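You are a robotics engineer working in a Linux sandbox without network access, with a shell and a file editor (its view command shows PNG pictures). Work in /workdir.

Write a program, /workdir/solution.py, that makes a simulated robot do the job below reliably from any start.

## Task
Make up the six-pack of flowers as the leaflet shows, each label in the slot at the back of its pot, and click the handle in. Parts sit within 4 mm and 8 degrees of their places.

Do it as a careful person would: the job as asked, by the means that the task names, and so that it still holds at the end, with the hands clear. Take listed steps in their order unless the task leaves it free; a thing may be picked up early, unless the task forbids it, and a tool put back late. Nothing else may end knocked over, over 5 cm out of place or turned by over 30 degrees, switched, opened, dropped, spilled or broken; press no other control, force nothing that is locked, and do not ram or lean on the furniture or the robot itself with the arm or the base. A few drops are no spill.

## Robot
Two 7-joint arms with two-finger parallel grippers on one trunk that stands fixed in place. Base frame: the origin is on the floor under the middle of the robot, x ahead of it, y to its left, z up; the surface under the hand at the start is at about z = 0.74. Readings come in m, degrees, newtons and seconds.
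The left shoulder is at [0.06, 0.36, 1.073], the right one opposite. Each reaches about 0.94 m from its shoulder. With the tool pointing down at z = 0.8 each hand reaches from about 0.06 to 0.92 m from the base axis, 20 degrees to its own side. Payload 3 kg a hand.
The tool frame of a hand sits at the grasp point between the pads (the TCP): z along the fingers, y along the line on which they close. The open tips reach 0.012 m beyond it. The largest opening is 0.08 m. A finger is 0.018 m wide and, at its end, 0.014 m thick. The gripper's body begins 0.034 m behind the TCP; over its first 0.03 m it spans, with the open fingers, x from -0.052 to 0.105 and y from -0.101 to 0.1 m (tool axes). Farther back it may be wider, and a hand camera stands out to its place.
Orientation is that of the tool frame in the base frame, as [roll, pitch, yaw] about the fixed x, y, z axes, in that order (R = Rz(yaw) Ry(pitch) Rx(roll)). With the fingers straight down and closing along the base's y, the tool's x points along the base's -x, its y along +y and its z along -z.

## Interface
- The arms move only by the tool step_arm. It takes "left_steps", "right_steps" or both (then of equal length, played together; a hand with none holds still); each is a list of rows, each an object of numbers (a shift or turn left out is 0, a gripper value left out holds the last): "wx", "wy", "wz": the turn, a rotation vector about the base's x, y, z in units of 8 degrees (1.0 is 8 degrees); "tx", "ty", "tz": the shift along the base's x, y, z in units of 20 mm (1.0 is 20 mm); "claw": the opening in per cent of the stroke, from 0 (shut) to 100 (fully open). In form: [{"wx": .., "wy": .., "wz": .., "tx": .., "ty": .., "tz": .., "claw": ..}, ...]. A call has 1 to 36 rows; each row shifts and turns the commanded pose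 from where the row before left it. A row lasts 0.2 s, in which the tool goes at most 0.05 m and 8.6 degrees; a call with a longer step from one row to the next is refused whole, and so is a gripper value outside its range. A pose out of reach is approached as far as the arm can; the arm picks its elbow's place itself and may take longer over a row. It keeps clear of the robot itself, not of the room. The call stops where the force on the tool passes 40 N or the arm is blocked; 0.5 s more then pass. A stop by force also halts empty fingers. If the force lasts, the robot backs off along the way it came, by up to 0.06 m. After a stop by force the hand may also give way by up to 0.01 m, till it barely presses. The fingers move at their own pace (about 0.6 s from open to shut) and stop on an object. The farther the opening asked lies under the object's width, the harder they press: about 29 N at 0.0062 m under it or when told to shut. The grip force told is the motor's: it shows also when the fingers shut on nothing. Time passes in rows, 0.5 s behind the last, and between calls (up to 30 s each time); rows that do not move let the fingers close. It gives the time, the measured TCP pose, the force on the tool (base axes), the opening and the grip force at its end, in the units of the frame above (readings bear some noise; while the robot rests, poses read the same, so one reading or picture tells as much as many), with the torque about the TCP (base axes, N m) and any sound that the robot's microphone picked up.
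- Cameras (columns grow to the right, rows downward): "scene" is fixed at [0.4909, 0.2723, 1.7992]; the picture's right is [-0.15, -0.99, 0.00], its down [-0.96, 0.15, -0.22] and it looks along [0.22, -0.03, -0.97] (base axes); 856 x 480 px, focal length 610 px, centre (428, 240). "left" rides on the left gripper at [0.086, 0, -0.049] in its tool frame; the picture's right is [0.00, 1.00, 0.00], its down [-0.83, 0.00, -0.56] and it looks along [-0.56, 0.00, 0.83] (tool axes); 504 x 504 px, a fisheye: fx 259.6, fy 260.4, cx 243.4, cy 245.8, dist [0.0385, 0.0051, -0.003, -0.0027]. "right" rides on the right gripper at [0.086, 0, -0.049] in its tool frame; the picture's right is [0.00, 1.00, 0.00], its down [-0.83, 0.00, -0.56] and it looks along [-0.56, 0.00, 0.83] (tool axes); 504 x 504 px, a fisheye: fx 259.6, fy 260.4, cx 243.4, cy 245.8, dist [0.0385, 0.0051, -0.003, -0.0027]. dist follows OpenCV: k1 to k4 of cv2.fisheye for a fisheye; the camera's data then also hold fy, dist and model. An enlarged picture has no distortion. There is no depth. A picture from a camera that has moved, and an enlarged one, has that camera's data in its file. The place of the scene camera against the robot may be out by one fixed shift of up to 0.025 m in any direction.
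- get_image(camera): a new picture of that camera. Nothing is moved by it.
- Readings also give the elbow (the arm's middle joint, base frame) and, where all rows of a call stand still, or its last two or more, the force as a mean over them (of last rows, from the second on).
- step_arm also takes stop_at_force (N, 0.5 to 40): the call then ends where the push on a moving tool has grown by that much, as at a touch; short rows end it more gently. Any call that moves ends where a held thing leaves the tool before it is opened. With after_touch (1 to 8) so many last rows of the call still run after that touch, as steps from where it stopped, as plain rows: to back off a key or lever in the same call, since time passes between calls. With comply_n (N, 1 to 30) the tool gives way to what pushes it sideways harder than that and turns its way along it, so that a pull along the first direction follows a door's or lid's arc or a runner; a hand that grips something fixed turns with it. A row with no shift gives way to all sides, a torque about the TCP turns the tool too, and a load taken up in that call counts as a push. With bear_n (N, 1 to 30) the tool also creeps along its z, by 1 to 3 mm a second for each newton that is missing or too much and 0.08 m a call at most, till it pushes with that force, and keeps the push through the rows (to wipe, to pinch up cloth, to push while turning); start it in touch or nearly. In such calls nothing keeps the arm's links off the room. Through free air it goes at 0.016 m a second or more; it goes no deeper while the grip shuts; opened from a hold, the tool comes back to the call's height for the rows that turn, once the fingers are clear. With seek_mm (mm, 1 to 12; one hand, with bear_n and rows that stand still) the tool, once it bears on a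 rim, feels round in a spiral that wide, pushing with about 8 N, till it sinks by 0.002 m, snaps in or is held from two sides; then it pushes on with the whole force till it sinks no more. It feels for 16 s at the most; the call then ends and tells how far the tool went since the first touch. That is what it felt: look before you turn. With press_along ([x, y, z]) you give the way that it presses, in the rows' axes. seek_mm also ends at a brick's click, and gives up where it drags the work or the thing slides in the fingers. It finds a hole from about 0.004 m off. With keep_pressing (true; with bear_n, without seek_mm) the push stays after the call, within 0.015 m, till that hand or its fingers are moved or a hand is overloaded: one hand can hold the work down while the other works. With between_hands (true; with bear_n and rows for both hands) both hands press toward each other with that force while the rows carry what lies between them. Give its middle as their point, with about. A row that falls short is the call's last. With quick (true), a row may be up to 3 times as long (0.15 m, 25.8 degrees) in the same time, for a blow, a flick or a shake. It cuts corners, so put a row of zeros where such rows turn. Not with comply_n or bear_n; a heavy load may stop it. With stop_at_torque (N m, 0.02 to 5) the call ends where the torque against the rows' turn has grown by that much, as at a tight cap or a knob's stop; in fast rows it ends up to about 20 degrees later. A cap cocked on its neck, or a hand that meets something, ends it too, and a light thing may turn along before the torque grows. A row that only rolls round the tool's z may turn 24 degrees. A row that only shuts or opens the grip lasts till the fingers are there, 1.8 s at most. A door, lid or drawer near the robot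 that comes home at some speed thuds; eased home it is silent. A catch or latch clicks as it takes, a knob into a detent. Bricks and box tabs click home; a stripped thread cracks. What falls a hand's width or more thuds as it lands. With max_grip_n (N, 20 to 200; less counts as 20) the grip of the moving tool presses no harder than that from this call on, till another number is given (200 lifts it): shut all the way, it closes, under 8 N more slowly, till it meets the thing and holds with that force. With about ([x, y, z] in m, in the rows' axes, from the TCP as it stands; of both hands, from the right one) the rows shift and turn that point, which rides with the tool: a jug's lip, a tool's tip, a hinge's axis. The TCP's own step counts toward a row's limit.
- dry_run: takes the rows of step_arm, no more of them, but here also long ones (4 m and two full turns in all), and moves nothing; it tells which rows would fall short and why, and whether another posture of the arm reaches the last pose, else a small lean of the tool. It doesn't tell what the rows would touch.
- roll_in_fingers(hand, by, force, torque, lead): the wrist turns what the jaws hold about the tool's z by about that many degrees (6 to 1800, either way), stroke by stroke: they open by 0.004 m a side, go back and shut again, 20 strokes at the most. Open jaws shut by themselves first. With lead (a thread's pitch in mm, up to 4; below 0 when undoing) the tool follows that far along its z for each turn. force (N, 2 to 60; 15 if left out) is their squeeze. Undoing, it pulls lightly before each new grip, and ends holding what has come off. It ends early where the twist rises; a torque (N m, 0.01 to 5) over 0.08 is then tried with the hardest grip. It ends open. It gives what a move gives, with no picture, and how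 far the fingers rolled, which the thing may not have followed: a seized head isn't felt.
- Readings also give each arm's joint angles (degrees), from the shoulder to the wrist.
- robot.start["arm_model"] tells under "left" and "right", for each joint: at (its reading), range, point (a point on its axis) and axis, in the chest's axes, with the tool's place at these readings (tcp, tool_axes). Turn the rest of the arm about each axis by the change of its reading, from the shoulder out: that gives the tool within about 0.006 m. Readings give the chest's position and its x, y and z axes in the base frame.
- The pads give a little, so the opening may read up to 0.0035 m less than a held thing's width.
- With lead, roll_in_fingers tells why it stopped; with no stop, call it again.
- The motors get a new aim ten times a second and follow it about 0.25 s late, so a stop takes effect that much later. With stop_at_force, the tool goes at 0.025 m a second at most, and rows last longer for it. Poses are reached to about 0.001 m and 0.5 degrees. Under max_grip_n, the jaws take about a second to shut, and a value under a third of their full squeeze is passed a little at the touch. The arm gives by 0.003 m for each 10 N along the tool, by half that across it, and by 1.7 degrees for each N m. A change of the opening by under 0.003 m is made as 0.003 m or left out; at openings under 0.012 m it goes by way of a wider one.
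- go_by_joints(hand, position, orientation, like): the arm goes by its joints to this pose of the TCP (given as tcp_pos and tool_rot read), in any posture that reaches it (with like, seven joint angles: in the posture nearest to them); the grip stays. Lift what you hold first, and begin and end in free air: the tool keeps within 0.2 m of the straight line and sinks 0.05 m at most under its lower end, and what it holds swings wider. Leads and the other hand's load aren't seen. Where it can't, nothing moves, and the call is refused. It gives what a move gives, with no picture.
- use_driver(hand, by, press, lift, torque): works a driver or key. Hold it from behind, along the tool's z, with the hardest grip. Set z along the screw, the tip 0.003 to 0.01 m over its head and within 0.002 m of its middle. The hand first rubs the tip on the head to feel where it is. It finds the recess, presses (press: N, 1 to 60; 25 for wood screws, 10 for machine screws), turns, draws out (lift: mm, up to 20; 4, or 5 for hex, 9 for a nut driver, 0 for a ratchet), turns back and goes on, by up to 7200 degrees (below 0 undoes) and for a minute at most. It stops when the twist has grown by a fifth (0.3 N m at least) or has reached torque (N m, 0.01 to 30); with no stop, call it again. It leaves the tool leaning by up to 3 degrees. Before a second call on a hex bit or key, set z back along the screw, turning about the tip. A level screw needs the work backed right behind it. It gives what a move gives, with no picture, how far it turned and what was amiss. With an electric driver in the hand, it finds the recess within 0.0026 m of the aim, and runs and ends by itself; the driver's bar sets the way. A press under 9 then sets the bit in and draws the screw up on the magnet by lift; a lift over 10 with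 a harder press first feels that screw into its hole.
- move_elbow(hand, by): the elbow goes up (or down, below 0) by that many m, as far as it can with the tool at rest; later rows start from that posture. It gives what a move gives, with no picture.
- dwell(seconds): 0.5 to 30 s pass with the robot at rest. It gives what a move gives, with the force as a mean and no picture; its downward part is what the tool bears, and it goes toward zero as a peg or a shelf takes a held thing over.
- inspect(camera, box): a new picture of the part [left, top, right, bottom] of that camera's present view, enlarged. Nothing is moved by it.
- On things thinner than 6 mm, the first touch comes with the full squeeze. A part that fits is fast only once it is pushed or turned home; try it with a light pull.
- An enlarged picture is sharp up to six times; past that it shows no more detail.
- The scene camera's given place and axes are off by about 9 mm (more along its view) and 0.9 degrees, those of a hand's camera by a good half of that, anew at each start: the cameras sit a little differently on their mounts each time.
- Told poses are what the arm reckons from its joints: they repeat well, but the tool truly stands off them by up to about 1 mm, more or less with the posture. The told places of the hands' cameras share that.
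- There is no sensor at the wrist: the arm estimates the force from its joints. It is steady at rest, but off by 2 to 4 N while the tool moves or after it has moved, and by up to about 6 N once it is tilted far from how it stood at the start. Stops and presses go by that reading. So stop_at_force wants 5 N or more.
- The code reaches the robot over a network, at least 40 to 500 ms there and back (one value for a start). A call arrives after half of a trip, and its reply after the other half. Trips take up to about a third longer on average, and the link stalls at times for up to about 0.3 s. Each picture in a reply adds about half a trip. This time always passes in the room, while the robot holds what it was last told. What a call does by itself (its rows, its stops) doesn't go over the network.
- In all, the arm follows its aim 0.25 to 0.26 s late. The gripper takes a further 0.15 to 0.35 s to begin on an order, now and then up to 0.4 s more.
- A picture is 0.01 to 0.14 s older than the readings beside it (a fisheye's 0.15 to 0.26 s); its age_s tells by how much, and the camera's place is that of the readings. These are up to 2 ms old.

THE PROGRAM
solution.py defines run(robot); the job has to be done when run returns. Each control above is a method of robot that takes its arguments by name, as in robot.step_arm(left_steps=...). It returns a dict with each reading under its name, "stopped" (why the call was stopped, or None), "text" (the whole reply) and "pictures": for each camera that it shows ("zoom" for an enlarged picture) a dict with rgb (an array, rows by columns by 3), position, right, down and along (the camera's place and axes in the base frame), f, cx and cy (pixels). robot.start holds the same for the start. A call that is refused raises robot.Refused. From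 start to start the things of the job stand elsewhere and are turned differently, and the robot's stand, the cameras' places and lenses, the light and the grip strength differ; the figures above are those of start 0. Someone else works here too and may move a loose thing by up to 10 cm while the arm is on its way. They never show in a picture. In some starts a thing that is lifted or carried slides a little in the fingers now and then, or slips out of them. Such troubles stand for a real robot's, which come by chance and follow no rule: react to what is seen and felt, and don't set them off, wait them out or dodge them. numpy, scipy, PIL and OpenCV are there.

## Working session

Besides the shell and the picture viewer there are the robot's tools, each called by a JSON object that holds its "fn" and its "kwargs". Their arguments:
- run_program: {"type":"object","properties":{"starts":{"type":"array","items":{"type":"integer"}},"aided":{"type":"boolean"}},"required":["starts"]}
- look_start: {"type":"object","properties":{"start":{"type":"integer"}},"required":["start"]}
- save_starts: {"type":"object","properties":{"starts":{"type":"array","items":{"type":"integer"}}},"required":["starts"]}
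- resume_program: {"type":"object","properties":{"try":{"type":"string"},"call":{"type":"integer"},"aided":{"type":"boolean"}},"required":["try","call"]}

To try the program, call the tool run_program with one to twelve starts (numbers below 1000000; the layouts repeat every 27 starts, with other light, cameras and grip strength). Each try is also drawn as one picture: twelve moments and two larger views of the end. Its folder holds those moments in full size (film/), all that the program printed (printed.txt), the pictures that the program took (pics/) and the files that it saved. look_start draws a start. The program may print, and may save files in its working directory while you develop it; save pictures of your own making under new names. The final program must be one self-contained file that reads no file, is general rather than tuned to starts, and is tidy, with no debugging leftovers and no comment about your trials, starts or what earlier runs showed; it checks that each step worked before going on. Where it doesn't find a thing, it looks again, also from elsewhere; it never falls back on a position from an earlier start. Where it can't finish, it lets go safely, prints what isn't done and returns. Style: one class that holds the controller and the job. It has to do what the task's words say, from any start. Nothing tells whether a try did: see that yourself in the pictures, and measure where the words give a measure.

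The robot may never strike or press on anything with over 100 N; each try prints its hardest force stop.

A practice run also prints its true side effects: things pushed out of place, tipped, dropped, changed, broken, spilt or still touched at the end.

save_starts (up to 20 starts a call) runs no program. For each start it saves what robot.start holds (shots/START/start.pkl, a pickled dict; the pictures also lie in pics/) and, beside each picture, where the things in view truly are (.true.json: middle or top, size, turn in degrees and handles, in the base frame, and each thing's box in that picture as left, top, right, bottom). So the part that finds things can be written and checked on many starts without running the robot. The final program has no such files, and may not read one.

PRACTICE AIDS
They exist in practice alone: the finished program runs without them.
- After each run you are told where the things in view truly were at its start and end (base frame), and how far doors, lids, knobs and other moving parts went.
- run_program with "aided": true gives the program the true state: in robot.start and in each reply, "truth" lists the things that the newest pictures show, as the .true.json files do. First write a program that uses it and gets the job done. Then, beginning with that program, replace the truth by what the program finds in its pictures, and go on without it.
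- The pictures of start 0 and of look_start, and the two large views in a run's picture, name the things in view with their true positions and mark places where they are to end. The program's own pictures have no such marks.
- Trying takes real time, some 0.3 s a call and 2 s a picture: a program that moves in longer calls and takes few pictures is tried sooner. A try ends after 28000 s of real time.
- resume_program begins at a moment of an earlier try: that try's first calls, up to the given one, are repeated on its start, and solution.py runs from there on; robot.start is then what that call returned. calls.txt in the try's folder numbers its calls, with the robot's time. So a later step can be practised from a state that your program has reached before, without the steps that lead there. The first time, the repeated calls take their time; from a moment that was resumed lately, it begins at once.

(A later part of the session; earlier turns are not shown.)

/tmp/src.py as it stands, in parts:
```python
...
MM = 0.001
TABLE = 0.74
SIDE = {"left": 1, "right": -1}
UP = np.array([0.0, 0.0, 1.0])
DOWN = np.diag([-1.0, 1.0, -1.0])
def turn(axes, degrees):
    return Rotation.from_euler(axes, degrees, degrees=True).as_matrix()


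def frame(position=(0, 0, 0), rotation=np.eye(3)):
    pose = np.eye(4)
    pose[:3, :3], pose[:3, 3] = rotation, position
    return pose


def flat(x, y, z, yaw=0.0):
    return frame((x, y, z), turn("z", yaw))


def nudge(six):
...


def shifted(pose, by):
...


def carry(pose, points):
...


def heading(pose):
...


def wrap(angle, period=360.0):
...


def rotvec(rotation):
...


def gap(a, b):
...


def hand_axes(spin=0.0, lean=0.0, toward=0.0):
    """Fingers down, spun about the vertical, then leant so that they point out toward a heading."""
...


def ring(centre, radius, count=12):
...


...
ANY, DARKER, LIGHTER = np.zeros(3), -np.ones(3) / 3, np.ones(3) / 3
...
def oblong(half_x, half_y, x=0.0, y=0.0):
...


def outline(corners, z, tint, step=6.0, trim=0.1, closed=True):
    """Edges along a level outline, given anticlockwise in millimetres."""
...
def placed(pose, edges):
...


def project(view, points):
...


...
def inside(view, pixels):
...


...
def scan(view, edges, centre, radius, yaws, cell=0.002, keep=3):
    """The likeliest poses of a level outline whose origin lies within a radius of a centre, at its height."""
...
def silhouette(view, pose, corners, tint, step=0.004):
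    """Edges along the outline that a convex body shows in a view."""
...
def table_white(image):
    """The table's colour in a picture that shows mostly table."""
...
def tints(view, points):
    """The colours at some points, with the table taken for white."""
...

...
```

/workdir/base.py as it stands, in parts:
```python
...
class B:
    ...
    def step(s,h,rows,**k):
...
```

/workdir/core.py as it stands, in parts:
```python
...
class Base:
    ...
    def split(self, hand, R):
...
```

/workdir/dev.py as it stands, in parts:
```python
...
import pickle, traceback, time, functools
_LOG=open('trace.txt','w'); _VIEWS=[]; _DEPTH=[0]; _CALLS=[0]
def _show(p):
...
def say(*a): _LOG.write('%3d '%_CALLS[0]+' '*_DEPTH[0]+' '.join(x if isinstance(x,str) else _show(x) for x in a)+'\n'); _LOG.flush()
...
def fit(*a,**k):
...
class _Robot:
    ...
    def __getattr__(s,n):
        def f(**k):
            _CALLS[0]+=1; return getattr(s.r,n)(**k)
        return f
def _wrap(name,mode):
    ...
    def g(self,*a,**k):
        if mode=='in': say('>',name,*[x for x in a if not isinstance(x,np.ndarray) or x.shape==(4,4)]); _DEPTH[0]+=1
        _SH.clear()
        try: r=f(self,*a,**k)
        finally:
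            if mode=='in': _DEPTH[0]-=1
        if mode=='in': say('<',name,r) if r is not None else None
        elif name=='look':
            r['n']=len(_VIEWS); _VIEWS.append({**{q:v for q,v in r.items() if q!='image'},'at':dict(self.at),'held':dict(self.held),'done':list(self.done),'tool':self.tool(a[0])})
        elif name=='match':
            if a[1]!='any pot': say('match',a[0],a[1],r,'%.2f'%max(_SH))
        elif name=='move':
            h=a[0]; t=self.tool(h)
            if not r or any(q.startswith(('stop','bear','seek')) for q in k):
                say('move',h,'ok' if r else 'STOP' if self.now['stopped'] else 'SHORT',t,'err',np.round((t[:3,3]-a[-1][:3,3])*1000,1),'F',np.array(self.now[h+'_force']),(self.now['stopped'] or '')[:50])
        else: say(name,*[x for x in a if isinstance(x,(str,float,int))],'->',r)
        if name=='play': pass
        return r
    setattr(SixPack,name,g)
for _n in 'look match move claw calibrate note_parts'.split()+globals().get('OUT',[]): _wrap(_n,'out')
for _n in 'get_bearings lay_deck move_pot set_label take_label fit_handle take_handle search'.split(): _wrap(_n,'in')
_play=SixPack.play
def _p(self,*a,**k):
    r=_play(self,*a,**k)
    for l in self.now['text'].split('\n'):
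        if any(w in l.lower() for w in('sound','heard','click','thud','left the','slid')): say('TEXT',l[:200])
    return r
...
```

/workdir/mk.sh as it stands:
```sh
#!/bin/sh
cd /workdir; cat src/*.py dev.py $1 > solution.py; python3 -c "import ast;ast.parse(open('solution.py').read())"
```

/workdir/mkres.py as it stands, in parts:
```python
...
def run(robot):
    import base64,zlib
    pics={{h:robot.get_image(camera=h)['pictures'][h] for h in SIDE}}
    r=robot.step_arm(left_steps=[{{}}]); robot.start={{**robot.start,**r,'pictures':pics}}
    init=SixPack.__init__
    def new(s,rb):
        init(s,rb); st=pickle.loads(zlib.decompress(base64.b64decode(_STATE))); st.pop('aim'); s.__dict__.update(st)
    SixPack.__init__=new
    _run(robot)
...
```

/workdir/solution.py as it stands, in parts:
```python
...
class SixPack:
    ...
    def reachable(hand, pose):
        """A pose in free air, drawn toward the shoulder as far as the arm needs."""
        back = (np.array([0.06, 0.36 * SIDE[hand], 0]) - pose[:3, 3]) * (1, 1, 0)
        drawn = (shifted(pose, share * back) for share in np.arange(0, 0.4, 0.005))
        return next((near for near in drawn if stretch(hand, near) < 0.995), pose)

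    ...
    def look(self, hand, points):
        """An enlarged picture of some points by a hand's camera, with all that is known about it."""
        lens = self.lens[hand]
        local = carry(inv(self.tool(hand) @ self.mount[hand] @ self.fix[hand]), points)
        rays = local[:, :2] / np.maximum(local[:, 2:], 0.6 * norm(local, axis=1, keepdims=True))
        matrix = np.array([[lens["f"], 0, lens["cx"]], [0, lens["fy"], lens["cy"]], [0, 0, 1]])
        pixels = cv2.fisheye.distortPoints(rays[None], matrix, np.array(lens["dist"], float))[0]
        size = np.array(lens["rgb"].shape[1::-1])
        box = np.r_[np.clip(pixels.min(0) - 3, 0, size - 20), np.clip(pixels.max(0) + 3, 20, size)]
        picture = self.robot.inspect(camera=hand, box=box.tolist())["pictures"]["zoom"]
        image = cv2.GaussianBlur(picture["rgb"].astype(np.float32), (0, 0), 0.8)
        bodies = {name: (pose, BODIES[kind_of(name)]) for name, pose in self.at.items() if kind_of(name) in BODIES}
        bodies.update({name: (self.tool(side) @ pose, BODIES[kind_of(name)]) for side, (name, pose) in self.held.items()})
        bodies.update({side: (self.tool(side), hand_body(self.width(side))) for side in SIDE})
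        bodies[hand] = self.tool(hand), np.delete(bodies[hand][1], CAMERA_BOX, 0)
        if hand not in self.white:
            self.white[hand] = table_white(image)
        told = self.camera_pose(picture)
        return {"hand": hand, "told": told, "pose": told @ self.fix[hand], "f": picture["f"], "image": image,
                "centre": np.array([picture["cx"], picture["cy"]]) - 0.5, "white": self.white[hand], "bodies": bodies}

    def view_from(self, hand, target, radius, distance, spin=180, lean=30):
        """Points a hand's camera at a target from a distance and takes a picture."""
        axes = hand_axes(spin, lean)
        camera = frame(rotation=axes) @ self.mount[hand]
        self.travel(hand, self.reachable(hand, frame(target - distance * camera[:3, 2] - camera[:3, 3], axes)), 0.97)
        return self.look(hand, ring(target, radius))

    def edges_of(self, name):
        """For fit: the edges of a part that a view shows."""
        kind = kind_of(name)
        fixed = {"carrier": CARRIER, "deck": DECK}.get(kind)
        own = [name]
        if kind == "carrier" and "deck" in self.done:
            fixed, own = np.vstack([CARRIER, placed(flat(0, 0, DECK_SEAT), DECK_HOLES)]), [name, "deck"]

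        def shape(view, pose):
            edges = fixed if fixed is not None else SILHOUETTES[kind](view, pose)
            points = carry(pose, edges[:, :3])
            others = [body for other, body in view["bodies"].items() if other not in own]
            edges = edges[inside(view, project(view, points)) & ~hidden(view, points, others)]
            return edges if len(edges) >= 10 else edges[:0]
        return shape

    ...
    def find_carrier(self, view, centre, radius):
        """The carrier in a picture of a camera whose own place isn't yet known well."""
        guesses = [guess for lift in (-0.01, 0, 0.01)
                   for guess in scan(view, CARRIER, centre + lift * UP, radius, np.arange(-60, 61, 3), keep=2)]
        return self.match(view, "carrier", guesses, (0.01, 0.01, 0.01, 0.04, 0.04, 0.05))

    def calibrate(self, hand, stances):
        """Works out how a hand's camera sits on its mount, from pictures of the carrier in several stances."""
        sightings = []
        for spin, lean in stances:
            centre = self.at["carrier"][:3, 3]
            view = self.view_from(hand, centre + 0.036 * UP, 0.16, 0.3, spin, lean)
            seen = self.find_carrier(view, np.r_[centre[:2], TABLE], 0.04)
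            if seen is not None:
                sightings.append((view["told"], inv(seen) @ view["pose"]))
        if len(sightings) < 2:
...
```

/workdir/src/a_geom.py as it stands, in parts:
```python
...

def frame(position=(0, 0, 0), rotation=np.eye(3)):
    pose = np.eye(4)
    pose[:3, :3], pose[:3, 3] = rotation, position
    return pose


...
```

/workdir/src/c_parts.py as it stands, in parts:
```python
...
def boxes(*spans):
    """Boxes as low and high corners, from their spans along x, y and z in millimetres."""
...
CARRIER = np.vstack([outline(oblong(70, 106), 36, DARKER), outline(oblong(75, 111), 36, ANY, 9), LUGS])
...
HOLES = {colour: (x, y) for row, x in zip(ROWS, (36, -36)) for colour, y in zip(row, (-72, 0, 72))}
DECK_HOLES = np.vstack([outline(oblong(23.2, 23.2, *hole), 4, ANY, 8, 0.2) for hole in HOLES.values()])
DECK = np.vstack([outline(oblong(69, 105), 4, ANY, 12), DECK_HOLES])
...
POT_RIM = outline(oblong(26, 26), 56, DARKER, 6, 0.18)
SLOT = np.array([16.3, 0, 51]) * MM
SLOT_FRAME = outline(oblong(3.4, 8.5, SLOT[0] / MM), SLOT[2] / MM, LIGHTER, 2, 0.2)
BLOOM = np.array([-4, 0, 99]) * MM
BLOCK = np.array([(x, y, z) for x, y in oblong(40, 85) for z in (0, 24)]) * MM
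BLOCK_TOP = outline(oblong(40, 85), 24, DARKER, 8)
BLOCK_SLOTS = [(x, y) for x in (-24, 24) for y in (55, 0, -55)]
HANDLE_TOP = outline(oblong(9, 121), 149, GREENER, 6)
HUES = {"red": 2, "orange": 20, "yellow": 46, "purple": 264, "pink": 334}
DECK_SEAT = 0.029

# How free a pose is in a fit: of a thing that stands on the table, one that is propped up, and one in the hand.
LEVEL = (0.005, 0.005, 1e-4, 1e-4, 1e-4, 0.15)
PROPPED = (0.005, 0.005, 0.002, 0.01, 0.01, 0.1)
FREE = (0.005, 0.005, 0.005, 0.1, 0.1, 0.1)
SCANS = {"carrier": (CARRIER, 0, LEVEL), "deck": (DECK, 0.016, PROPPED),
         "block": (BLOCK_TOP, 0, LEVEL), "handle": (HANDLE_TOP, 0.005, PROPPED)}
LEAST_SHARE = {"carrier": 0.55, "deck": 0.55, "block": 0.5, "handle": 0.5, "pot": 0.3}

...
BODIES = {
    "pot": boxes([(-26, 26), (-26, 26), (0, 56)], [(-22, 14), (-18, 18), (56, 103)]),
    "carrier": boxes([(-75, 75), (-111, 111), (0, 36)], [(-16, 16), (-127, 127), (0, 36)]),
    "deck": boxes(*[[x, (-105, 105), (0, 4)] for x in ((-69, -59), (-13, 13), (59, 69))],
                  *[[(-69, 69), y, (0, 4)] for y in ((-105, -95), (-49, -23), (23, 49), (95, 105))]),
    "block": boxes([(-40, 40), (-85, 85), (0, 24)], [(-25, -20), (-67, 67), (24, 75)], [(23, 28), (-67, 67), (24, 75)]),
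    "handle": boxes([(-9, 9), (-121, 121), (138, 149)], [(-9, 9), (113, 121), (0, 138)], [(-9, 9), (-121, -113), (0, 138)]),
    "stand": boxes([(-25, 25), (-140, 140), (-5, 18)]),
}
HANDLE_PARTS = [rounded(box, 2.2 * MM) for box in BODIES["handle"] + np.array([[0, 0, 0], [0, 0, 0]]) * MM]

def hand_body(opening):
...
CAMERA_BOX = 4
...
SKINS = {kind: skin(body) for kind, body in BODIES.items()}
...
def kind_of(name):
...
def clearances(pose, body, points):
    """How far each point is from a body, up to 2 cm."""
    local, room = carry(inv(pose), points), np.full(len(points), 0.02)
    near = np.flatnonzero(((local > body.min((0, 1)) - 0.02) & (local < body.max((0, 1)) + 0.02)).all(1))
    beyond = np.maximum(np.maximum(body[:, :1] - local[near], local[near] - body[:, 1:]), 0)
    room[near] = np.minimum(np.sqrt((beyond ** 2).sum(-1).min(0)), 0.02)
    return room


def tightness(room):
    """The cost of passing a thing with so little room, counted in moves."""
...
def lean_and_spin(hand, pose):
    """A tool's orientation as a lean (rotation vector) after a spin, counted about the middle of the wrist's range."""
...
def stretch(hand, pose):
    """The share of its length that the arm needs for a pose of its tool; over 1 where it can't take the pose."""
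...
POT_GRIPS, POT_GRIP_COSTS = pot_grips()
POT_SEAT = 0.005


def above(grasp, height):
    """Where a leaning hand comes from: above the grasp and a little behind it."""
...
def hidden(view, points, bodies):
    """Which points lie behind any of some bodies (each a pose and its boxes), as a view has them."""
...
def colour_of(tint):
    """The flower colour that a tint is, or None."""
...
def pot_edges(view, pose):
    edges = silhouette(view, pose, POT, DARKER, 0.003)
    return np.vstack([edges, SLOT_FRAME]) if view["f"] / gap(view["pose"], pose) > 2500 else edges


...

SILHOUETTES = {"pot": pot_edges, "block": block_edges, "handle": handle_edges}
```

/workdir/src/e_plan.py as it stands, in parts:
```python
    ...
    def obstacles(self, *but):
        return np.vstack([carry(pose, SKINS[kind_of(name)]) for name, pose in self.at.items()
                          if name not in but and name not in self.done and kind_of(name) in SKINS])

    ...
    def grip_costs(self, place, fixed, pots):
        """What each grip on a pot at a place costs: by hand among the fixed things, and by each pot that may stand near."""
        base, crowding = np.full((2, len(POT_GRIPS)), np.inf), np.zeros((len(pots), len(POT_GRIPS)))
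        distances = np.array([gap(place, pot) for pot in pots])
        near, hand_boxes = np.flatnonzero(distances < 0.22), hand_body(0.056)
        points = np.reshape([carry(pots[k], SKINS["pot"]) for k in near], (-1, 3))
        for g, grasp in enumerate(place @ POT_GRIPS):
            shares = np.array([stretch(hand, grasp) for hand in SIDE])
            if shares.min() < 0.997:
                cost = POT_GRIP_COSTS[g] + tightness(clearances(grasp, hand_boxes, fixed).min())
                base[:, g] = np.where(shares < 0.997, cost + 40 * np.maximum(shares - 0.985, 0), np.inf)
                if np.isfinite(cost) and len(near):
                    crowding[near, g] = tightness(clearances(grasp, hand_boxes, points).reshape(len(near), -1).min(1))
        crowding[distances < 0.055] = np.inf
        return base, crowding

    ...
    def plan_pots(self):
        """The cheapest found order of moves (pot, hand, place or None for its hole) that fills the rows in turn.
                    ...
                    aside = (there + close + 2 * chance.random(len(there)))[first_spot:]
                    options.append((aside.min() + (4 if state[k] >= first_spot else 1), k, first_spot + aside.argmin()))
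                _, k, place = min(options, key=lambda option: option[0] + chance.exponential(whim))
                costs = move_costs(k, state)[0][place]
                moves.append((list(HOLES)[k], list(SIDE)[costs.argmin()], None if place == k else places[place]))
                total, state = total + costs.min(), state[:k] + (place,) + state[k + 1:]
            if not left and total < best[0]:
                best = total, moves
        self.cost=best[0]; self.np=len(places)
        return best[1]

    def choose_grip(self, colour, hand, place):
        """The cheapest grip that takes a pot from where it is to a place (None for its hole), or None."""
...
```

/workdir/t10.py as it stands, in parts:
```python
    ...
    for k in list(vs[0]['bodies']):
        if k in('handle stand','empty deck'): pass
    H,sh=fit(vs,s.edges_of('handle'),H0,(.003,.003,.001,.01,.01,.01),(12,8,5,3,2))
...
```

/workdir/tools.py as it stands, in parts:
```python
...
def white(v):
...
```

```bash
cd /workdir && cp -r src src_old1 && python3 - <<'E'
p='src/c_parts.py'; s=open(p).read()
def rep(a,b):
    global s
    assert a in s,a
    s=s.replace(a,b)
rep('''SLOT = np.array([16.3, 0, 51]) * MM
SLOT_FRAME = outline(oblong(3.4, 8.5, SLOT[0] / MM), SLOT[2] / MM, LIGHTER, 2, 0.2)
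''','''SLOT = flat(16.2 * MM, 0, 51 * MM)
SLOT_EDGES = np.vstack([outline(oblong(3.4, 8.5), 0, LIGHTER, 1.5, 0.15), outline(oblong(1.3, 6.1), 0, DARKER, 1.5, 0.2)])
''')
rep('''BLOCK_SLOTS = [(x, y) for x in (-24, 24) for y in (55, 0, -55)]
''','''BLOCK_SLOTS = [flat(x * MM, y * MM, 5 * MM) for x in (-24, 24) for y in (55, 0, -55)]
STAKE, HEAD = (np.array([(x, side * y, z) for x in (-0.8, 0.8) for side in (1, -1) for y, z in profile]) * MM
               for profile in (((2.5, 0), (5.6, 7), (5.6, 40)), ((5.6, 40), (12, 44), (12, 68), (10, 70))))
HEAD_FACE = np.array([(0, y, z) for y in (-7, -3.5, 0, 3.5, 7) for z in (48, 52, 56, 60, 64)]) * MM
''')
rep('''DECK_SEAT = 0.029
''','''DECK_SEAT, POT_SEAT, HANDLE_SEAT, SOCKET_TOP, SLOT_DEPTH = 0.029, 0.005, 0.005, 0.036, 0.022
GRIP_WIDTHS = {"deck": 0.0245, "pot": 0.052, "label": 0.001, "handle": 0.0175}
''')
rep('''POT_SEAT = 0.005
''','''DECK_GRIP = frame((0, 0, 0.006), hand_axes(-90))
# The lean lets the hand's camera see past the bar to both legs' ends.
HANDLE_GRIP = frame((0, 0, 0.1435), hand_axes(-90, 25))
LABEL_GRIPS = [frame((0, 0, (73 + 0.07 * lean) * MM), hand_axes(-90, lean, -90)) for lean in range(0, 40, 5)]
''')
rep('''"handle": (HANDLE_TOP, 0.005, PROPPED)}''','''"handle": (HANDLE_TOP, HANDLE_SEAT, LEVEL)}''')
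rep('''LEAST_SHARE = {"carrier": 0.55, "deck": 0.55, "block": 0.5, "handle": 0.5, "pot": 0.3}''',
'''LEAST_SHARE = {"carrier": 0.5, "deck": 0.55, "block": 0.5, "handle": 0.45, "pot": 0.3, "slot": 0.6, "label": 0.4}''')
rep('''    "stand": boxes''','''    "label": boxes([(-0.2, 0.2), (-4.5, 4.5), (1.5, 42)], [(-0.2, 0.2), (-11, 11), (42, 69)]),
    "stand": boxes''')
rep('''for box in BODIES["handle"] + np.array([[0, 0, 0], [0, 0, 0]]) * MM]''','''for box in BODIES["handle"]]''')
rep('''np.vstack([edges, SLOT_FRAME]) if''','''np.vstack([edges, placed(SLOT, SLOT_EDGES[::2])]) if''')
rep('''SILHOUETTES = {"pot": pot_edges, "block": block_edges, "handle": handle_edges}
''','''def label_edges(view, pose):
    stake, head = (silhouette(view, pose, part, ANY, 0.0015) for part in (STAKE, HEAD))
    edges = np.vstack([stake[stake[:, 2] < 0.0395], head[head[:, 2] > 0.0405]])
    return edges[carry(pose, edges[:, :3])[:, 2] > TABLE + POT_SEAT + SLOT[2, 3]]


EDGES = {"pot": pot_edges, "block": block_edges, "handle": handle_edges, "label": label_edges,
         "carrier": lambda view, pose: CARRIER, "deck": lambda view, pose: DECK, "slot": lambda view, pose: SLOT_EDGES}


def commonest_colour(view, points):
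    """The flower colour that most of some points have, or None."""
    colours = [colour_of(tint) for tint in tints(view, points)]
    colour = max(HOLES, key=colours.count)
    return colour if colours.count(colour) > len(colours) / 2 else None


def flower_on(view, pot):
    """The colour of the flower, if a black pot with one stands at a pose."""
    if np.median(tints(view, carry(pot, POT_RIM[:, :3] * (0.93, 0.93, 1))).max(1)) > 0.5:
        return None
    return commonest_colour(view, carry(pot, np.vstack([ring(BLOOM, 0.005), ring(BLOOM, 0.008)])))


def coloured_like(view, name, pose):
    """Whether the top of a part at a pose has that part's colour."""
    if name not in ("block", "handle"):
        return True
    points = carry(pose, SCANS[name][0][:, :3] * ((0.8, 0.9, 1) if name == "block" else (0.4, 0.9, 1)))
    red, green, blue = tints(view, points)[inside(view, project(view, points))].T
    fitting = (red > 1.2 * green) & (green > blue) if name == "block" else green > 1.3 * red
    return fitting.sum() > 0.6 * len(fitting)


def bare(view, spot):
    """Whether a view shows the table's own colour all round a spot."""
    points = np.vstack([ring(spot, 0.02), ring(spot, 0.04)])
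    red, _, blue = tints(view, points).T + 1e-3
    return np.mean(inside(view, project(view, points)) & (abs(np.log(blue / red) + 0.05) < 0.1) & (red > 0.45)) > 0.85


def between(hand, start, goal, pace):
    """The poses on the straight way to a goal, a row apart."""
    a, b = (np.r_[pose[:3, 3], *lean_and_spin(hand, pose)] for pose in (start, goal))
    angle = np.degrees(norm(b[3:6] - a[3:6])) + abs(b[6] - a[6])
    return [frame(at[:3], Rotation.from_rotvec(at[3:6]).as_matrix() @ turn("z", at[6]) @ DOWN)
            for at in np.linspace(a, b, 1 + int(np.ceil(max(gap(start, goal) / pace, angle / 7.5, 1))))[1:]]


def reachable(hand, pose):
    """A pose in free air, drawn toward the shoulder as far as the arm needs."""
    back = (np.array([0.06, 0.36 * SIDE[hand], 0]) - pose[:3, 3]) * (1, 1, 0)
    drawn = (shifted(pose, share * back) for share in np.arange(0, 0.4, 0.005))
    return next((near for near in drawn if stretch(hand, near) < 0.995), pose)


def near(place, pose, distance, degrees):
    return pose is not None and gap(place, pose) < distance and norm(rotvec(place[:3, :3].T @ pose[:3, :3])) < degrees
''')
rep("return next((near for near in drawn if stretch(hand, near) < 0.995), pose)","return next((nearer for nearer in drawn if stretch(hand, nearer) < 0.995), pose)")
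rep('''    near = np.flatnonzero(((local > body.min((0, 1)) - 0.02) & (local < body.max((0, 1)) + 0.02)).all(1))
    beyond = np.maximum(np.maximum(body[:, :1] - local[near], local[near] - body[:, 1:]), 0)
    room[near] =''','''    close = np.flatnonzero(((local > body.min((0, 1)) - 0.02) & (local < body.max((0, 1)) + 0.02)).all(1))
    beyond = np.maximum(np.maximum(body[:, :1] - local[close], local[close] - body[:, 1:]), 0)
    room[close] =''')
open(p,'w').write(s)

p='src/e_plan.py'; s=open(p).read()
rep('''                          if name not in but and name not in self.done and kind_of(name) in SKINS])''','''                          if name not in but])''')
rep('''        self.cost=best[0]; self.np=len(places)
''','')
rep('''        near, hand_boxes =''','''        close, hand_boxes =''')
rep("for k in near]","for k in close]")
rep("and len(near):","and len(close):")
rep("crowding[near, g] = tightness(clearances(grasp, hand_boxes, points).reshape(len(near), -1).min(1))","crowding[close, g] = tightness(clearances(grasp, hand_boxes, points).reshape(len(close), -1).min(1))")
open(p,'w').write(s)
E
cat > src/d_arm.py <<'E'


class SixPack:
    """The controller of both arms and the job. A step that can't be finished raises RuntimeError."""

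    def __init__(self, robot):
        self.robot = robot
        self.now = dict(robot.start)
        self.lens = {hand: robot.start["pictures"][hand] for hand in SIDE}
        self.aim = {hand: self.tool(hand) for hand in SIDE}
        self.mount = {hand: inv(self.tool(hand)) @ self.camera_pose(self.lens[hand]) for hand in SIDE}
        self.fix = {hand: np.eye(4) for hand in SIDE}  # a camera's true place against its told one
        self.white = {}                                # the table's colour in each camera
        self.at = {}                                   # where things are
        self.held = {}                                 # what a hand holds, and its pose in the tool's axes
        self.ground = []                               # spots of the table where a pot may be set aside
        self.slots = {}                                # each label's place in the block
        self.done = []
        self.working = None

    # Moving

    def tool(self, hand):
        return frame(self.now[hand + "_tcp_pos"], turn("xyz", self.now[hand + "_tool_rot"]))

    def width(self, hand):
        return self.now[hand + "_grip_width"]

    def play(self, hand, rows, **options):
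        self.now.update(self.robot.step_arm(**{hand + "_steps": rows}, **options))
        return not self.now["stopped"]

    def move(self, hand, *goals, pace=0.035, opening=None, **options):
        """Goes through poses on straight lines; tells whether the last was reached."""
        path = [self.aim[hand]]
        for goal in goals:
            path += between(hand, path[-1], goal, pace)
        steps = [np.r_[(b[:3, 3] - a[:3, 3]) / 0.02, rotvec(b[:3, :3] @ a[:3, :3].T) / 8] for a, b in zip(path, path[1:])]
        rows = [dict(zip(("tx", "ty", "tz", "wx", "wy", "wz"), step.tolist())) for step in steps]
        if opening is not None:
            rows[0]["claw"] = opening / 0.0008
        arrived = all(self.play(hand, rows[k:k + 36], **options) for k in range(0, len(rows), 36))
        arrived = arrived and near(goals[-1], self.tool(hand), 0.005, 3)
        self.aim[hand] = goals[-1] if arrived else self.tool(hand)
        return arrived

    def travel(self, hand, goal, height=0.92, **options):
        """Rises till the hand and its load clear the things, crosses over and comes down to a pose."""
        if hand != self.working:
            other, self.working = "left" if hand == "right" else "right", None
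            self.park(other)
        self.working = hand
        return self.cross(hand, goal, height, **options)

    def cross(self, hand, goal, least_height, **options):
        bodies = [(np.eye(4), hand_body(0.08))]
        if hand in self.held:
            bodies.append((self.held[hand][1], BODIES[kind_of(self.held[hand][0])]))
        points = self.obstacles()
        for height in np.arange(least_height, 1.07, 0.02):
            way = [reachable(hand, shifted(pose, max(height - pose[2, 3], 0) * UP)) for pose in (self.aim[hand], goal)]
            if all((clearances(pose @ offset, body, points) > 0.012).all()
                   for pose in between(hand, *way, 0.015) for offset, body in bodies):
                break
        return self.move(hand, *way, goal, **options) or (not self.now["stopped"] and self.move(hand, goal))

    def park(self, hand):
        home = frame((0.5, 0.6 if hand == "left" else -0.5, 1.02), hand_axes(180, 20))
        if gap(home, self.aim[hand]) > 0.01:
            self.cross(hand, home, 0.97)

    def claw(self, hand, opening, **options):
        self.play(hand, [{"claw": opening / 0.0008}], **options)
        return self.width(hand)

    def holds(self, hand, name):
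        return abs(self.width(hand) - GRIP_WIDTHS[kind_of(name)]) < 0.004

    def grasp(self, hand, name, pose, force):
        """Comes down on a part and shuts the fingers; backs off again if the part isn't between them."""
        start, opening = self.aim[hand], self.width(hand)
        if self.move(hand, pose, stop_at_force=7):
            self.claw(hand, 0, max_grip_n=force)
            if self.holds(hand, name):
                self.held[hand] = name, inv(self.tool(hand)) @ self.at.pop(name)
                return True
            self.claw(hand, opening)
        self.move(hand, start, pace=0.015)
        return False

    def load(self, hand):
        """Where the thing in a hand is."""
        return self.tool(hand) @ self.held[hand][1]

    def tool_for(self, hand, place):
        """The tool's pose that puts the thing in a hand at a place."""
        return place @ inv(self.held[hand][1])

    def release(self, hand, opening):
        self.claw(hand, opening)
        self.at[self.held[hand][0]] = self.load(hand)
        del self.held[hand]

E
cat > src/f_look.py <<'E'

    # Looking

    @staticmethod
    def camera_pose(picture):
        axes = np.column_stack([picture["right"], picture["down"], picture["along"]])
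        return frame(picture["position"], Rotation.from_matrix(axes).as_matrix())

    def look(self, hand, points):
        """An enlarged picture of some points by a hand's camera, with all that is known about it."""
        lens = self.lens[hand]
        local = carry(inv(self.tool(hand) @ self.mount[hand] @ self.fix[hand]), points)
        rays = local[:, :2] / np.maximum(local[:, 2:], 0.6 * norm(local, axis=1, keepdims=True))
        matrix = np.array([[lens["f"], 0, lens["cx"]], [0, lens["fy"], lens["cy"]], [0, 0, 1]])
        pixels = cv2.fisheye.distortPoints(rays[None], matrix, np.array(lens["dist"], float))[0]
        size = np.array(lens["rgb"].shape[1::-1])
        box = np.r_[np.clip(pixels.min(0) - 3, 0, size - 20), np.clip(pixels.max(0) + 3, 20, size)]
        picture = self.robot.inspect(camera=hand, box=box.tolist())["pictures"]["zoom"]
        image = cv2.GaussianBlur(picture["rgb"].astype(np.float32), (0, 0), 0.8)
        poses = {**self.at, **{name: self.load(side) for side, (name, _) in self.held.items()}}
        bodies = {name: (pose, BODIES[kind_of(name)]) for name, pose in poses.items()}
        bodies[hand] = self.tool(hand), np.delete(hand_body(self.width(hand)), CAMERA_BOX, 0)
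        if hand not in self.white:
            self.white[hand] = table_white(image)
        told = self.camera_pose(picture)
        return {"hand": hand, "told": told, "pose": told @ self.fix[hand], "f": picture["f"], "image": image,
                "centre": np.array([picture["cx"], picture["cy"]]) - 0.5, "white": self.white[hand], "bodies": bodies}

    def view_from(self, hand, target, radius, distance, spin=180, lean=30):
        """Points a hand's camera at a target from a distance and takes a picture."""
        axes = hand_axes(spin, lean)
        camera = frame(rotation=axes) @ self.mount[hand]
        self.travel(hand, reachable(hand, frame(target - distance * camera[:3, 2] - camera[:3, 3], axes)), 0.97)
        return self.look(hand, ring(target, radius))

    def edges_of(self, name):
        """For fit: the edges of a part that a view shows."""
        own = {"carrier": ["deck"] * ("deck" in self.done), "deck": ["carrier", "empty deck"], "handle": ["handle stand"],
               "slot": [name.split()[0]], "label": [name.split()[0]]}.get(kind_of(name), []) + [name]

        def shape(view, pose):
            edges = EDGES[kind_of(name)](view, pose)
            if name == "carrier" and "deck" in self.done:
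                edges = np.vstack([edges, placed(flat(0, 0, DECK_SEAT), DECK_HOLES)])
            points = carry(pose, edges[:, :3])
            others = [body for other, body in view["bodies"].items() if other not in own]
            edges = edges[inside(view, project(view, points)) & ~hidden(view, points, others)]
            return edges if len(edges) >= 10 else edges[:0]
        return shape

    def match(self, views, name, guesses, slack):
        """The best fit of a part to some views from some first guesses, or None."""
        shape = self.edges_of(name)
        fits = [fit(views, shape, guess, slack) for guess in guesses]
        pose, share = max(fits, key=lambda found: found[1] * coloured_like(views[0], name, found[0]))
        if share < LEAST_SHARE[kind_of(name)] or not coloured_like(views[0], name, pose):
            return None
        return fit(views, shape, pose, slack, (3, 2))[0]

    def sight(self, view, name, radius):
        """A part that stands within a radius of where it is taken to be, or None; notes its pose."""
        edges, slack = (POT_RIM, LEVEL) if name in HOLES else SCANS[name][::2]
        known = self.at[name]
        guesses = scan(view, edges, known[:3, 3], radius, heading(known) + np.arange(-9, 10, 3), 0.001, 1)
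        return self.note(name, self.match([view], name, [known] + guesses, slack))

    def note(self, name, pose):
        """Notes where a part was seen, and with it what it carries."""
        if pose is not None:
            if name == "carrier":
                pose = flat(*pose[:2, 3], TABLE, heading(pose))
                self.at.update({part: pose @ inv(self.at[name]) @ self.at[part] for part in self.done})
            if name == "handle":
                self.at["handle stand"] = pose
            self.at[name] = pose
        return pose

    def find_carrier(self, view, centre, radius):
        """The carrier in a picture of a camera whose own place isn't yet known well."""
        guesses = [guess for lift in (-0.01, 0, 0.01)
                   for guess in scan(view, CARRIER, np.r_[centre[:2], TABLE + lift], radius, YAWS, keep=2)]
        return self.match([view], "carrier", guesses, (0.01, 0.01, 0.01, 0.04, 0.04, 0.05))

    def calibrate(self, hand, stances):
        """Works out how a hand's camera sits on its mount, from pictures of the carrier in several stances."""
        sightings = []
        for spin, lean in stances:
            centre = self.at["carrier"][:3, 3]
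            view = self.view_from(hand, centre + SOCKET_TOP * UP, 0.16, 0.3, spin, lean)
            seen = self.find_carrier(view, centre, 0.04)
            if seen is None:
                return False
            sightings.append((view["told"], inv(seen) @ view["pose"]))
        known = self.at["carrier"]

        def misses(values):
            rows = [values[:6] / 0.007, values[6:] / ((1, 1, 1) if hand == "left" else (0.0005, 0.0005, 0.002))]
            for told, camera in sightings:
                error = inv(told @ nudge(values[:6])) @ carrier(values) @ camera
                rows += [error[:3, 3] / 0.0006, rotvec(error[:3, :3]) / 0.12]
            return np.concatenate(rows)

        def carrier(values):
            return flat(*known[:2, 3] + values[6:8], TABLE, heading(known) + np.degrees(values[8]))

        result = least_squares(misses, np.zeros(9), x_scale=0.01)
        if abs(result.fun[9:]).max() > 6:
            return False
        self.fix[hand] = nudge(result.x[:6])
        if hand == "left":
            self.at["carrier"] = carrier(result.x)
        return True

    def note_parts(self, view, names, centre, radius):
        """Finds parts within a radius of a centre and notes where they are; returns the names of those not found."""
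        view = {**view, "bodies": {name: body for name, body in view["bodies"].items() if name not in names}}
        found = {}
        for name in set(names) & set(SCANS):
            edges, lift, slack = SCANS[name]
            found[name] = self.match([view], name, scan(view, edges, np.r_[centre[:2], TABLE + lift], radius, YAWS, keep=5), slack)
        if set(names) & set(HOLES):
            for guess in scan(view, POT_RIM, np.r_[centre[:2], TABLE], radius, np.arange(-45, 45, 6), keep=14):
                pose = self.match([view], "any pot", [guess], LEVEL)
                colour = None if pose is None else flower_on(view, pose)
                if colour in names and colour not in found:
                    facing = heading(self.at[colour]) if colour in self.at else 0
                    found[colour] = pose @ flat(0, 0, 0, 90 * round((facing - heading(pose)) / 90))
        return [name for name in names if self.note(name, found.get(name)) is None]

    def search(self, names, centre):
        """Looks for parts round a centre, then from elsewhere and all over the table; returns the first view."""
        centre, views = np.array(centre[:2]), []
        stances = [(centre, 0.46, 180, 30), (centre, 0.36, -90, 0)]
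        stances += [(np.array([0.74, y]), 0.36, 180, 30) for y in sorted((-0.15, 0.05, 0.25, 0.5), key=lambda y: abs(y - centre[1]))]
        for (x, y), distance, spin, lean in stances:
            hand = "left" if y > 0.04 or "left" in self.held and "carrier" in names else "right"
            views.append(self.view_from(hand, np.array([x, y, TABLE]), 0.65 * distance, distance, spin * SIDE[hand], lean))
            names = self.note_parts(views[-1], names, (x, y), 0.56 * distance)
            if not names:
                return views[0]
        raise RuntimeError("not found: " + ", ".join(names))

    def turn_of_pot(self, view, colour):
        """Turns a pot's noted pose by quarters till its slot is where the picture shows it; tells if it was seen."""
        for quarter in (0, 90, -90, 180):
            pot = self.at[colour] @ flat(0, 0, 0, quarter)
            if near(pot @ SLOT, self.match([view], colour + " slot", [pot @ SLOT], SLOT_SLACK), 0.003, 6):
                self.at[colour] = pot
                return True
        return False
E
cat > src/g_job.py <<'E'

    # The job

    def persist(self, name, step, tries=5):
        """Repeats a step till a part is in its place."""
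        for _ in range(tries):
            if step():
                return self.done.append(name)
        raise RuntimeError(f"the {name} could not be put in its place")

    def get_bearings(self):
        """Finds the carrier, calibrates both cameras on it, and finds the parts and the free ground."""
        for y, spin in ((0.3, 180), (0.2, 170), (0.4, -170), (0.1, 180)):
            centre = np.array([0.74, y, TABLE])
            self.at.pop("carrier", None)
            seen = self.find_carrier(self.view_from("left", centre, 0.3, 0.46, spin), centre, 0.2)
            if self.note("carrier", seen) is not None and self.calibrate("left", ((spin, 30), (-90, 0), (0, 0))):
                break
        else:
            raise RuntimeError("the carrier was not found")
        views = [self.search(["deck", "handle"], self.at["carrier"][:2, 3] + (0, 0.25))]
        centre = np.r_[self.at["carrier"][:2, 3] - (0, 0.28), TABLE]
        self.view_from("right", centre, 0.3, 0.46)
        if not self.calibrate("right", ((180, 30), (90, 0), (30, 0))):
            self.search(["carrier"], self.at["carrier"][:2, 3])
            if not self.calibrate("right", ((170, 25), (100, 0), (40, 0))):
                raise RuntimeError("the right camera could not be calibrated")
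        views.append(self.search(["block", *HOLES], centre))
        hull = cv2.convexHull(self.obstacles("handle", "handle stand")[:, :2].astype(np.float32))
        back = np.mean(sorted(self.at[colour][0, 3] for colour in HOLES)[3:])
        self.ground = [(x, y) for x in np.arange(back, 0.45, -0.03) for y in centre[1] + np.arange(-0.28, 0.53, 0.04)
                       if cv2.pointPolygonTest(hull, (x, y), True) > 0.02 or any(bare(view, (x, y, TABLE)) for view in views)]

    def mourn(self, hand):
        """Looks for what has slipped out of a hand."""
        name = self.held[hand][0]
        self.release(hand, 0.07)
        self.at[name] = flat(*self.at[name][:2, 3], TABLE, heading(self.at[name]))
        self.search([name], self.at[name][:2, 3])
        return False

    def check_load(self, hand, points, guesses=()):
        """Measures how the thing in a hand lies there; points are of the thing. Returns the view, or None."""
        name, load = self.held[hand][0], self.load(hand)
        view = self.look(hand, carry(load, points))
        seen = self.match([view], name, [load], FREE)
        if seen is None:
            seen = self.match([view], name, self.slid(hand), FREE)
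        if seen is None:
            return None
        self.held[hand] = name, inv(self.tool(hand)) @ seen
        view["bodies"][name] = seen, BODIES[kind_of(name)]
        return view

    def slid(self, hand):
        """Where the thing in a hand may be if it has slid or swung between the pads."""
        return [self.tool(hand) @ frame((x * MM, 0, z * MM), turn("y", swing)) @ self.held[hand][1]
                for swing in (0, -6, 6) for x in (0, -4, 4) for z in (0, 5)]

    def check_carrier(self, hand, view=None):
        """Makes sure where the carrier is; tells whether it is still about where it was."""
        known = self.at["carrier"]
        view = view or self.look(hand, carry(known, CARRIER[:, :3] * 1.1))
        if self.note("carrier", self.match([view], "carrier", [known], LEVEL)) is None:
            self.search(["carrier"], known[:2, 3])
            return False
        return near(known, self.at["carrier"], 0.004, 2)

    # The deck

    def take_deck(self):
        self.at.pop("empty deck", None)
        self.travel("left", reachable("left", shifted(self.at["deck"] @ DECK_GRIP, 0.1 * UP)), opening=0.045)
        deck = self.sight(self.look("left", carry(self.at["deck"], DECK[:, :3] * 1.1)), "deck", 0.015)
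        if deck is not None:
            self.move("left", shifted(deck @ DECK_GRIP, 0.03 * UP))
            if self.grasp("left", "deck", deck @ DECK_GRIP, 200):
                self.at["empty deck"] = deck
                return True
        self.search(["deck"], self.at["deck"][:2, 3])
        return False

    def lay_deck(self):
        if "left" not in self.held and not self.take_deck():
            return False
        near_half = np.c_[oblong(0.066, 0.055, 0, 0.055), np.zeros(4)]
        self.travel("left", self.tool_for("left", self.at["carrier"] @ flat(0, 0, DECK_SEAT + 0.09)), 0.88)
        for height in (0.03, 0.014):
            if not self.holds("left", "deck"):
                return self.mourn("left")
            view = self.check_load("left", near_half)
            if view is None or not self.check_carrier("left", view):
                return False
            seat = self.at["carrier"] @ flat(0, 0, DECK_SEAT)
            self.move("left", self.tool_for("left", shifted(seat, height * UP)), stop_at_force=8)
        self.move("left", self.tool_for("left", shifted(seat, -0.01 * UP)), stop_at_force=7)
        if not near(seat, self.load("left"), 0.004, 3):
            return False
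        self.release("left", 0.04)
        self.move("left", shifted(self.aim["left"], 0.12 * UP))
        view = self.look("left", carry(seat, DECK[:, :3] * 1.25))
        deck = self.note("deck", self.match([view], "deck", [seat], FREE))
        return near(seat, deck, 0.004, 3)

    # The pots

    def take_pot(self, colour, hand, place):
        grip = self.choose_grip(colour, hand, place)
        if grip is None:
            return False
        self.travel(hand, reachable(hand, above(self.at[colour] @ grip, 0.07)), opening=0.07)
        view = self.look(hand, ring(self.at[colour][:3, 3] + 0.056 * UP, 0.05))
        if self.sight(view, colour, 0.012) is None or flower_on(view, self.at[colour]) != colour:
            return False
        self.turn_of_pot(view, colour)
        checked = self.choose_grip(colour, hand, place)
        if checked is None:
            return False
        grasp, points = self.at[colour] @ checked, self.obstacles(colour)
        opening = max((0.068, 0.062, 0.057), key=lambda width: min(clearances(grasp, hand_body(width), points).min(), 0.003))
        if near(grasp, self.aim[hand], 0.1, 12):
            self.move(hand, above(grasp, 0.05), opening=opening)
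        else:
            self.travel(hand, above(grasp, 0.05), opening=opening)
        return self.grasp(hand, colour, grasp, 20)

    def put_pot(self, colour, hand, place):
        """Sets the pot in a hand down at a place, or in its hole for None; tells whether it was then seen there."""
        for _ in range(4):
            goal = self.seat(colour) if place is None else place
            self.travel(hand, reachable(hand, self.tool_for(hand, shifted(goal, 0.06 * UP))))
            if not self.holds(hand, colour):
                return self.mourn(hand)
            self.check_load(hand, ring((0, 0, 0.056), 0.04))
            if place is None and not self.check_carrier(hand):
                continue
            goal = self.seat(colour) if place is None else place
            self.move(hand, self.tool_for(hand, shifted(goal, 0.035 * UP)))
            self.move(hand, self.tool_for(hand, shifted(goal, -0.008 * UP)), stop_at_force=6)
            if self.load(hand)[2, 3] < goal[2, 3] + 0.005:
                break
        else:
            raise RuntimeError(f"the {colour} pot does not go down")
        self.release(hand, 0.058)
        self.move(hand, reachable(hand, above(self.aim[hand], 0.07)), pace=0.02)
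        self.at[colour] = goal
        view = self.look(hand, ring(goal[:3, 3] + 0.056 * UP, 0.05))
        return near(goal, self.sight(view, colour, 0.012), 0.004 if place is None else 0.01, 8)

    def set_pots(self):
        plan = None
        for _ in range(30):
            plan = plan or self.plan_pots()
            if plan:
                colour, hand, place = plan.pop(0)
                if self.take_pot(colour, hand, place) and self.put_pot(colour, hand, place):
                    self.done += [colour] * (place is None)
                    if set(HOLES) <= set(self.done):
                        return
                    continue
            loose, plan = [colour for colour in HOLES if colour not in self.done], None
            self.search(loose, np.mean([self.at[colour][:2, 3] for colour in loose], axis=0))
        raise RuntimeError("the pots could not all be set")

    # The labels

    def read_labels(self):
        """Finds the block and notes which label stands in which of its slots."""
        for spin, lean in ((0, 0), (180, 0), (-30, 0), (-150, 0)):
            view = self.view_from("left", self.at["block"][:3, 3] + 0.04 * UP, 0.12, 0.25, spin, lean)
            block = self.sight(view, "block", 0.015)
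            if block is None:
                self.search(["block"], self.at["block"][:2, 3])
                continue
            self.slots.update({commonest_colour(view, carry(block @ slot, HEAD_FACE)): slot for slot in BLOCK_SLOTS})
            if set(HOLES) <= set(self.slots):
                return
        raise RuntimeError("not all labels were found in the block")

    def take_label(self, colour):
        ends = self.at["block"] @ self.slots[colour], self.at[colour] @ SLOT
        grip = min(LABEL_GRIPS, key=lambda grip: max(0.99, *(stretch("left", shifted(end @ grip, 0.02 * UP)) for end in ends)))
        self.travel("left", shifted(ends[0] @ grip, 0.03 * UP), opening=0.018)
        block = self.sight(self.look("left", carry(self.at["block"], BLOCK * 1.1)), "block", 0.01)
        if block is not None:
            label = self.at[colour + " label"] = block @ self.slots[colour]
            self.move("left", shifted(label @ grip, 0.018 * UP))
            if self.grasp("left", colour + " label", label @ grip, 200):
                self.held["left"] = colour + " label", inv(grip)
                self.move("left", shifted(label @ grip, 0.03 * UP), pace=0.01)
                return True
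        self.search(["block"], self.at["block"][:2, 3])
        return False

    def aim_label(self, colour):
        """Measures the held label and its slot in one picture; returns the slot's pose, or None."""
        name, slot = colour + " label", self.at[colour] @ SLOT
        view = self.look("left", ring(slot[:3, 3] + 0.012 * UP, 0.034))
        label = self.match([view], name, [self.load("left") @ flat(x * MM, 0, 0) for x in (-1, 0, 1)], HELD_LABEL)
        if label is None:
            return None
        self.held["left"], view["bodies"][name] = (name, inv(self.tool("left")) @ label), (label, BODIES["label"])
        guesses = [slot @ flat(x * MM, y * MM, 0) for x in (-2, 0, 2) for y in (-2, 0, 2)]
        seen = self.match([view], colour + " slot", guesses, SLOT_SLACK)
        if seen is None:
            return None
        slot = flat(*seen[:2, 3], slot[2, 3], heading(seen))
        self.at[colour] = slot @ inv(SLOT)
        return slot

    def set_label(self, colour):
        if "left" not in self.held and not self.take_label(colour):
            return False
        self.travel("left", self.tool_for("left", shifted(self.at[colour] @ SLOT, 0.012 * UP)))
        for attempt in range(12):
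            slot = self.aim_label(colour)
            if slot is None:
                self.travel("left", shifted(self.aim["left"], 0.08 * UP))
                self.check_carrier("left")
                return False
            miss = (inv(slot) @ self.load("left"))[:3, 3]
            if attempt and abs(miss[0]) < 0.0006 and abs(miss[1]) < 0.002 and miss[2] > 0.001:
                down = shifted(self.aim["left"], -(miss[2] + 0.0075) * UP)
                if self.move("left", down, pace=0.004, stop_at_force=6) and self.load("left")[2, 3] < slot[2, 3] - 0.005:
                    break
            else:
                # The arm rests a little off its aim, so the aim is moved by the miss that was seen.
                over = shifted(self.aim["left"], slot[:3, :3] @ ((0, 0, 0.003) - miss))
                self.move("left", shifted(over, 0.006 * UP), over, pace=0.006)
        else:
            return False
        self.release("left", 0.008)
        self.move("left", shifted(self.aim["left"], 0.03 * UP), pace=0.01)
        return self.settle_label(colour)

    def settle_label(self, colour):
        """Sees whether a label has slid to the bottom of its slot, and taps it down if not."""
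        name, seat = colour + " label", shifted(self.at[colour] @ SLOT, -SLOT_DEPTH * UP)
        for spin in (0, -30, 0, 30):
            view = self.view_from("left", seat[:3, 3] + 0.045 * UP, 0.05, 0.2, spin, 0)
            guesses = [seat @ frame((0, 0, z * MM), turn("x", lean)) for z in (0, 4, 8, 12, 16) for lean in (-3, 0, 3)]
            label = self.match([view], name, guesses, SET_LABEL)
            if label is None or commonest_colour(view, carry(label, HEAD_FACE)) != colour:
                continue
            self.at[name] = label
            if near(seat, label, 0.004, 8):
                return True
            tap = seat @ frame((0.007, 0, 0.083), hand_axes(-90))
            self.travel("left", shifted(tap, 0.025 * UP), opening=0)
            self.move("left", tap, pace=0.004, stop_at_force=6)
        raise RuntimeError(f"the {name} was not seen in its slot")

    # The handle

    def take_handle(self):
        self.travel("left", reachable("left", shifted(self.at["handle"] @ HANDLE_GRIP, 0.08 * UP)), 0.97, opening=0.045)
        handle = self.sight(self.look("left", carry(self.at["handle"], np.vstack(HANDLE_PARTS) * 1.1)), "handle", 0.015)
        if handle is not None:
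            self.move("left", shifted(handle @ HANDLE_GRIP, 0.03 * UP))
            if self.grasp("left", "handle", handle @ HANDLE_GRIP, 200):
                self.move("left", shifted(self.aim["left"], 0.035 * UP), pace=0.01)
                return True
        self.search(["handle"], self.at["handle"][:2, 3])
        return False

    def aim_handle(self):
        """Measures the held handle and the carrier in pictures of both sockets; tells whether both were seen."""
        views = [self.look("left", ring(carry(self.at["carrier"], (0, y, 0.045)), 0.05)) for y in (0.11, -0.105)]
        handle = self.match(views, "handle", [self.load("left")], HELD_HANDLE)
        if handle is None:
            return False
        self.held["left"] = "handle", inv(self.tool("left")) @ handle
        for view in views:
            view["bodies"]["handle"] = handle, BODIES["handle"]
        return self.note("carrier", self.match(views, "carrier", [self.at["carrier"]], LEVEL)) is not None

    def fit_handle(self):
        if "left" not in self.held and not self.take_handle():
            return False

        def at_height(height):
            return self.tool_for("left", self.at["carrier"] @ flat(0, 0, height))

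        self.travel("left", at_height(SOCKET_TOP + 0.015), 1.0)
        for height in (SOCKET_TOP + 0.005, HANDLE_SEAT - 0.005):
            if not self.holds("left", "handle"):
                return self.mourn("left")
            if not self.aim_handle():
                self.travel("left", at_height(0.13))
                self.check_carrier("left")
                return False
            self.move("left", at_height(height), pace=0.004, stop_at_force=7)
        if self.load("left")[2, 3] > TABLE + HANDLE_SEAT + 0.008:
            return False
        for force in (15, 22, 30):
            self.play("left", [{}] * 5, bear_n=force, press_along=[0, 0, -1])
            self.aim["left"] = self.tool("left")
            if any(sound in self.now["text"].partition("heard:")[2] for sound in ("snap", "click")):
                break
        else:
            return False
        self.release("left", 0.04)
        self.move("left", shifted(self.aim["left"], 0.06 * UP), pace=0.02)
        return True

    def work(self):
        self.get_bearings()
        self.persist("deck", self.lay_deck)
        self.set_pots()
        self.read_labels()
        for colour in HOLES:
            self.persist(colour + " label", lambda: self.set_label(colour))
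        self.persist("handle", self.fit_handle)
        self.park("left")


def run(robot):
    SixPack(robot).work()
E
python3 - <<'E'
p='/workdir/src/c_parts.py'; s=open(p).read()
s=s.replace('''SCANS = {''','''SLOT_SLACK = (0.003, 0.003, 0.0003, 0.001, 0.001, 0.05)
HELD_LABEL = (0.001, 0.0005, 0.0001, 0.001, 0.003, 0.003)
SET_LABEL = (0.0005, 0.001, 0.003, 0.05, 0.02, 0.02)
HELD_HANDLE = (0.003, 0.003, 0.001, 0.01, 0.01, 0.01)
YAWS = np.arange(-60, 61, 3)
SCANS = {''')
open(p,'w').write(s)
p='/workdir/src/e_plan.py'; s=open(p).read()
s=s.replace('''        return np.vstack([carry(pose, SKINS[kind_of(name)]) for name, pose in self.at.items()
                          if name not in but])''','''        skins = [carry(pose, SKINS[kind_of(name)]) for name, pose in self.at.items() if name not in but]
        return np.vstack([np.zeros((0, 3))] + skins)''')
open(p,'w').write(s)
p='/workdir/src/f_look.py'; s=open(p).read()
s=s.replace("self.at.update({part: pose @ inv(self.at[name]) @ self.at[part] for part in self.done})","self.at.update({part: pose @ inv(self.at[name]) @ self.at[part] for part in self.done})")
open(p,'w').write(s)
p='/workdir/dev.py'; s=open(p).read()
s=s.replace("_CALLS[0]+=1; return getattr(s.r,n)(**k)","_CALLS[0]+=1; s.last=getattr(s.r,n)(**k); return s.last")
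s=s.replace("'tool':self.tool(a[0])})","""'tool':self.tool(a[0]),'truth':self.robot.last.get('truth')})
            for t in self.robot.last.get('truth') or []:
                c=np.array(t['centre']); o=_T.get(t['name'])
                if o is not None and 'leaves' not in t['name'] and norm(c-o)>.008: say('  TRUE',t['name'],str(t['centre']),wrap(t.get('yaw',0)+90.0),'tilt',t.get('tilt'),'was',str(o.tolist()))
                _T[t['name']]=c""")
s=s.replace("_LOG=open(","_T={}; _LOG=open(")
s=s.replace("say('match',a[0],a[1],r,","say('match',a[0][0],a[1],r,")
s=s.replace("get_bearings lay_deck move_pot set_label take_label fit_handle take_handle search","get_bearings lay_deck take_pot put_pot set_label read_labels settle_label fit_handle search mourn")
s=s.replace("'look match move claw calibrate note_parts'","'look match move claw calibrate plan_pots'")
s=s.replace("'left the','slid')): say('TEXT',l[:200])","'left the','slid','slip')): say('TEXT',l[:200])")
s=s.replace("if not r or any(q.startswith(('stop','bear','seek')) for q in k):","if not r:")
s=s.replace("(self.now['stopped'] or '')[:50])","'w',self.width(h),(self.now['stopped'] or '')[:110].replace('the force on the tool changed by as much as was asked','touch')[15:75])")
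open(p,'w').write(s)
E
./mk.sh
```

```text
(no output)
```

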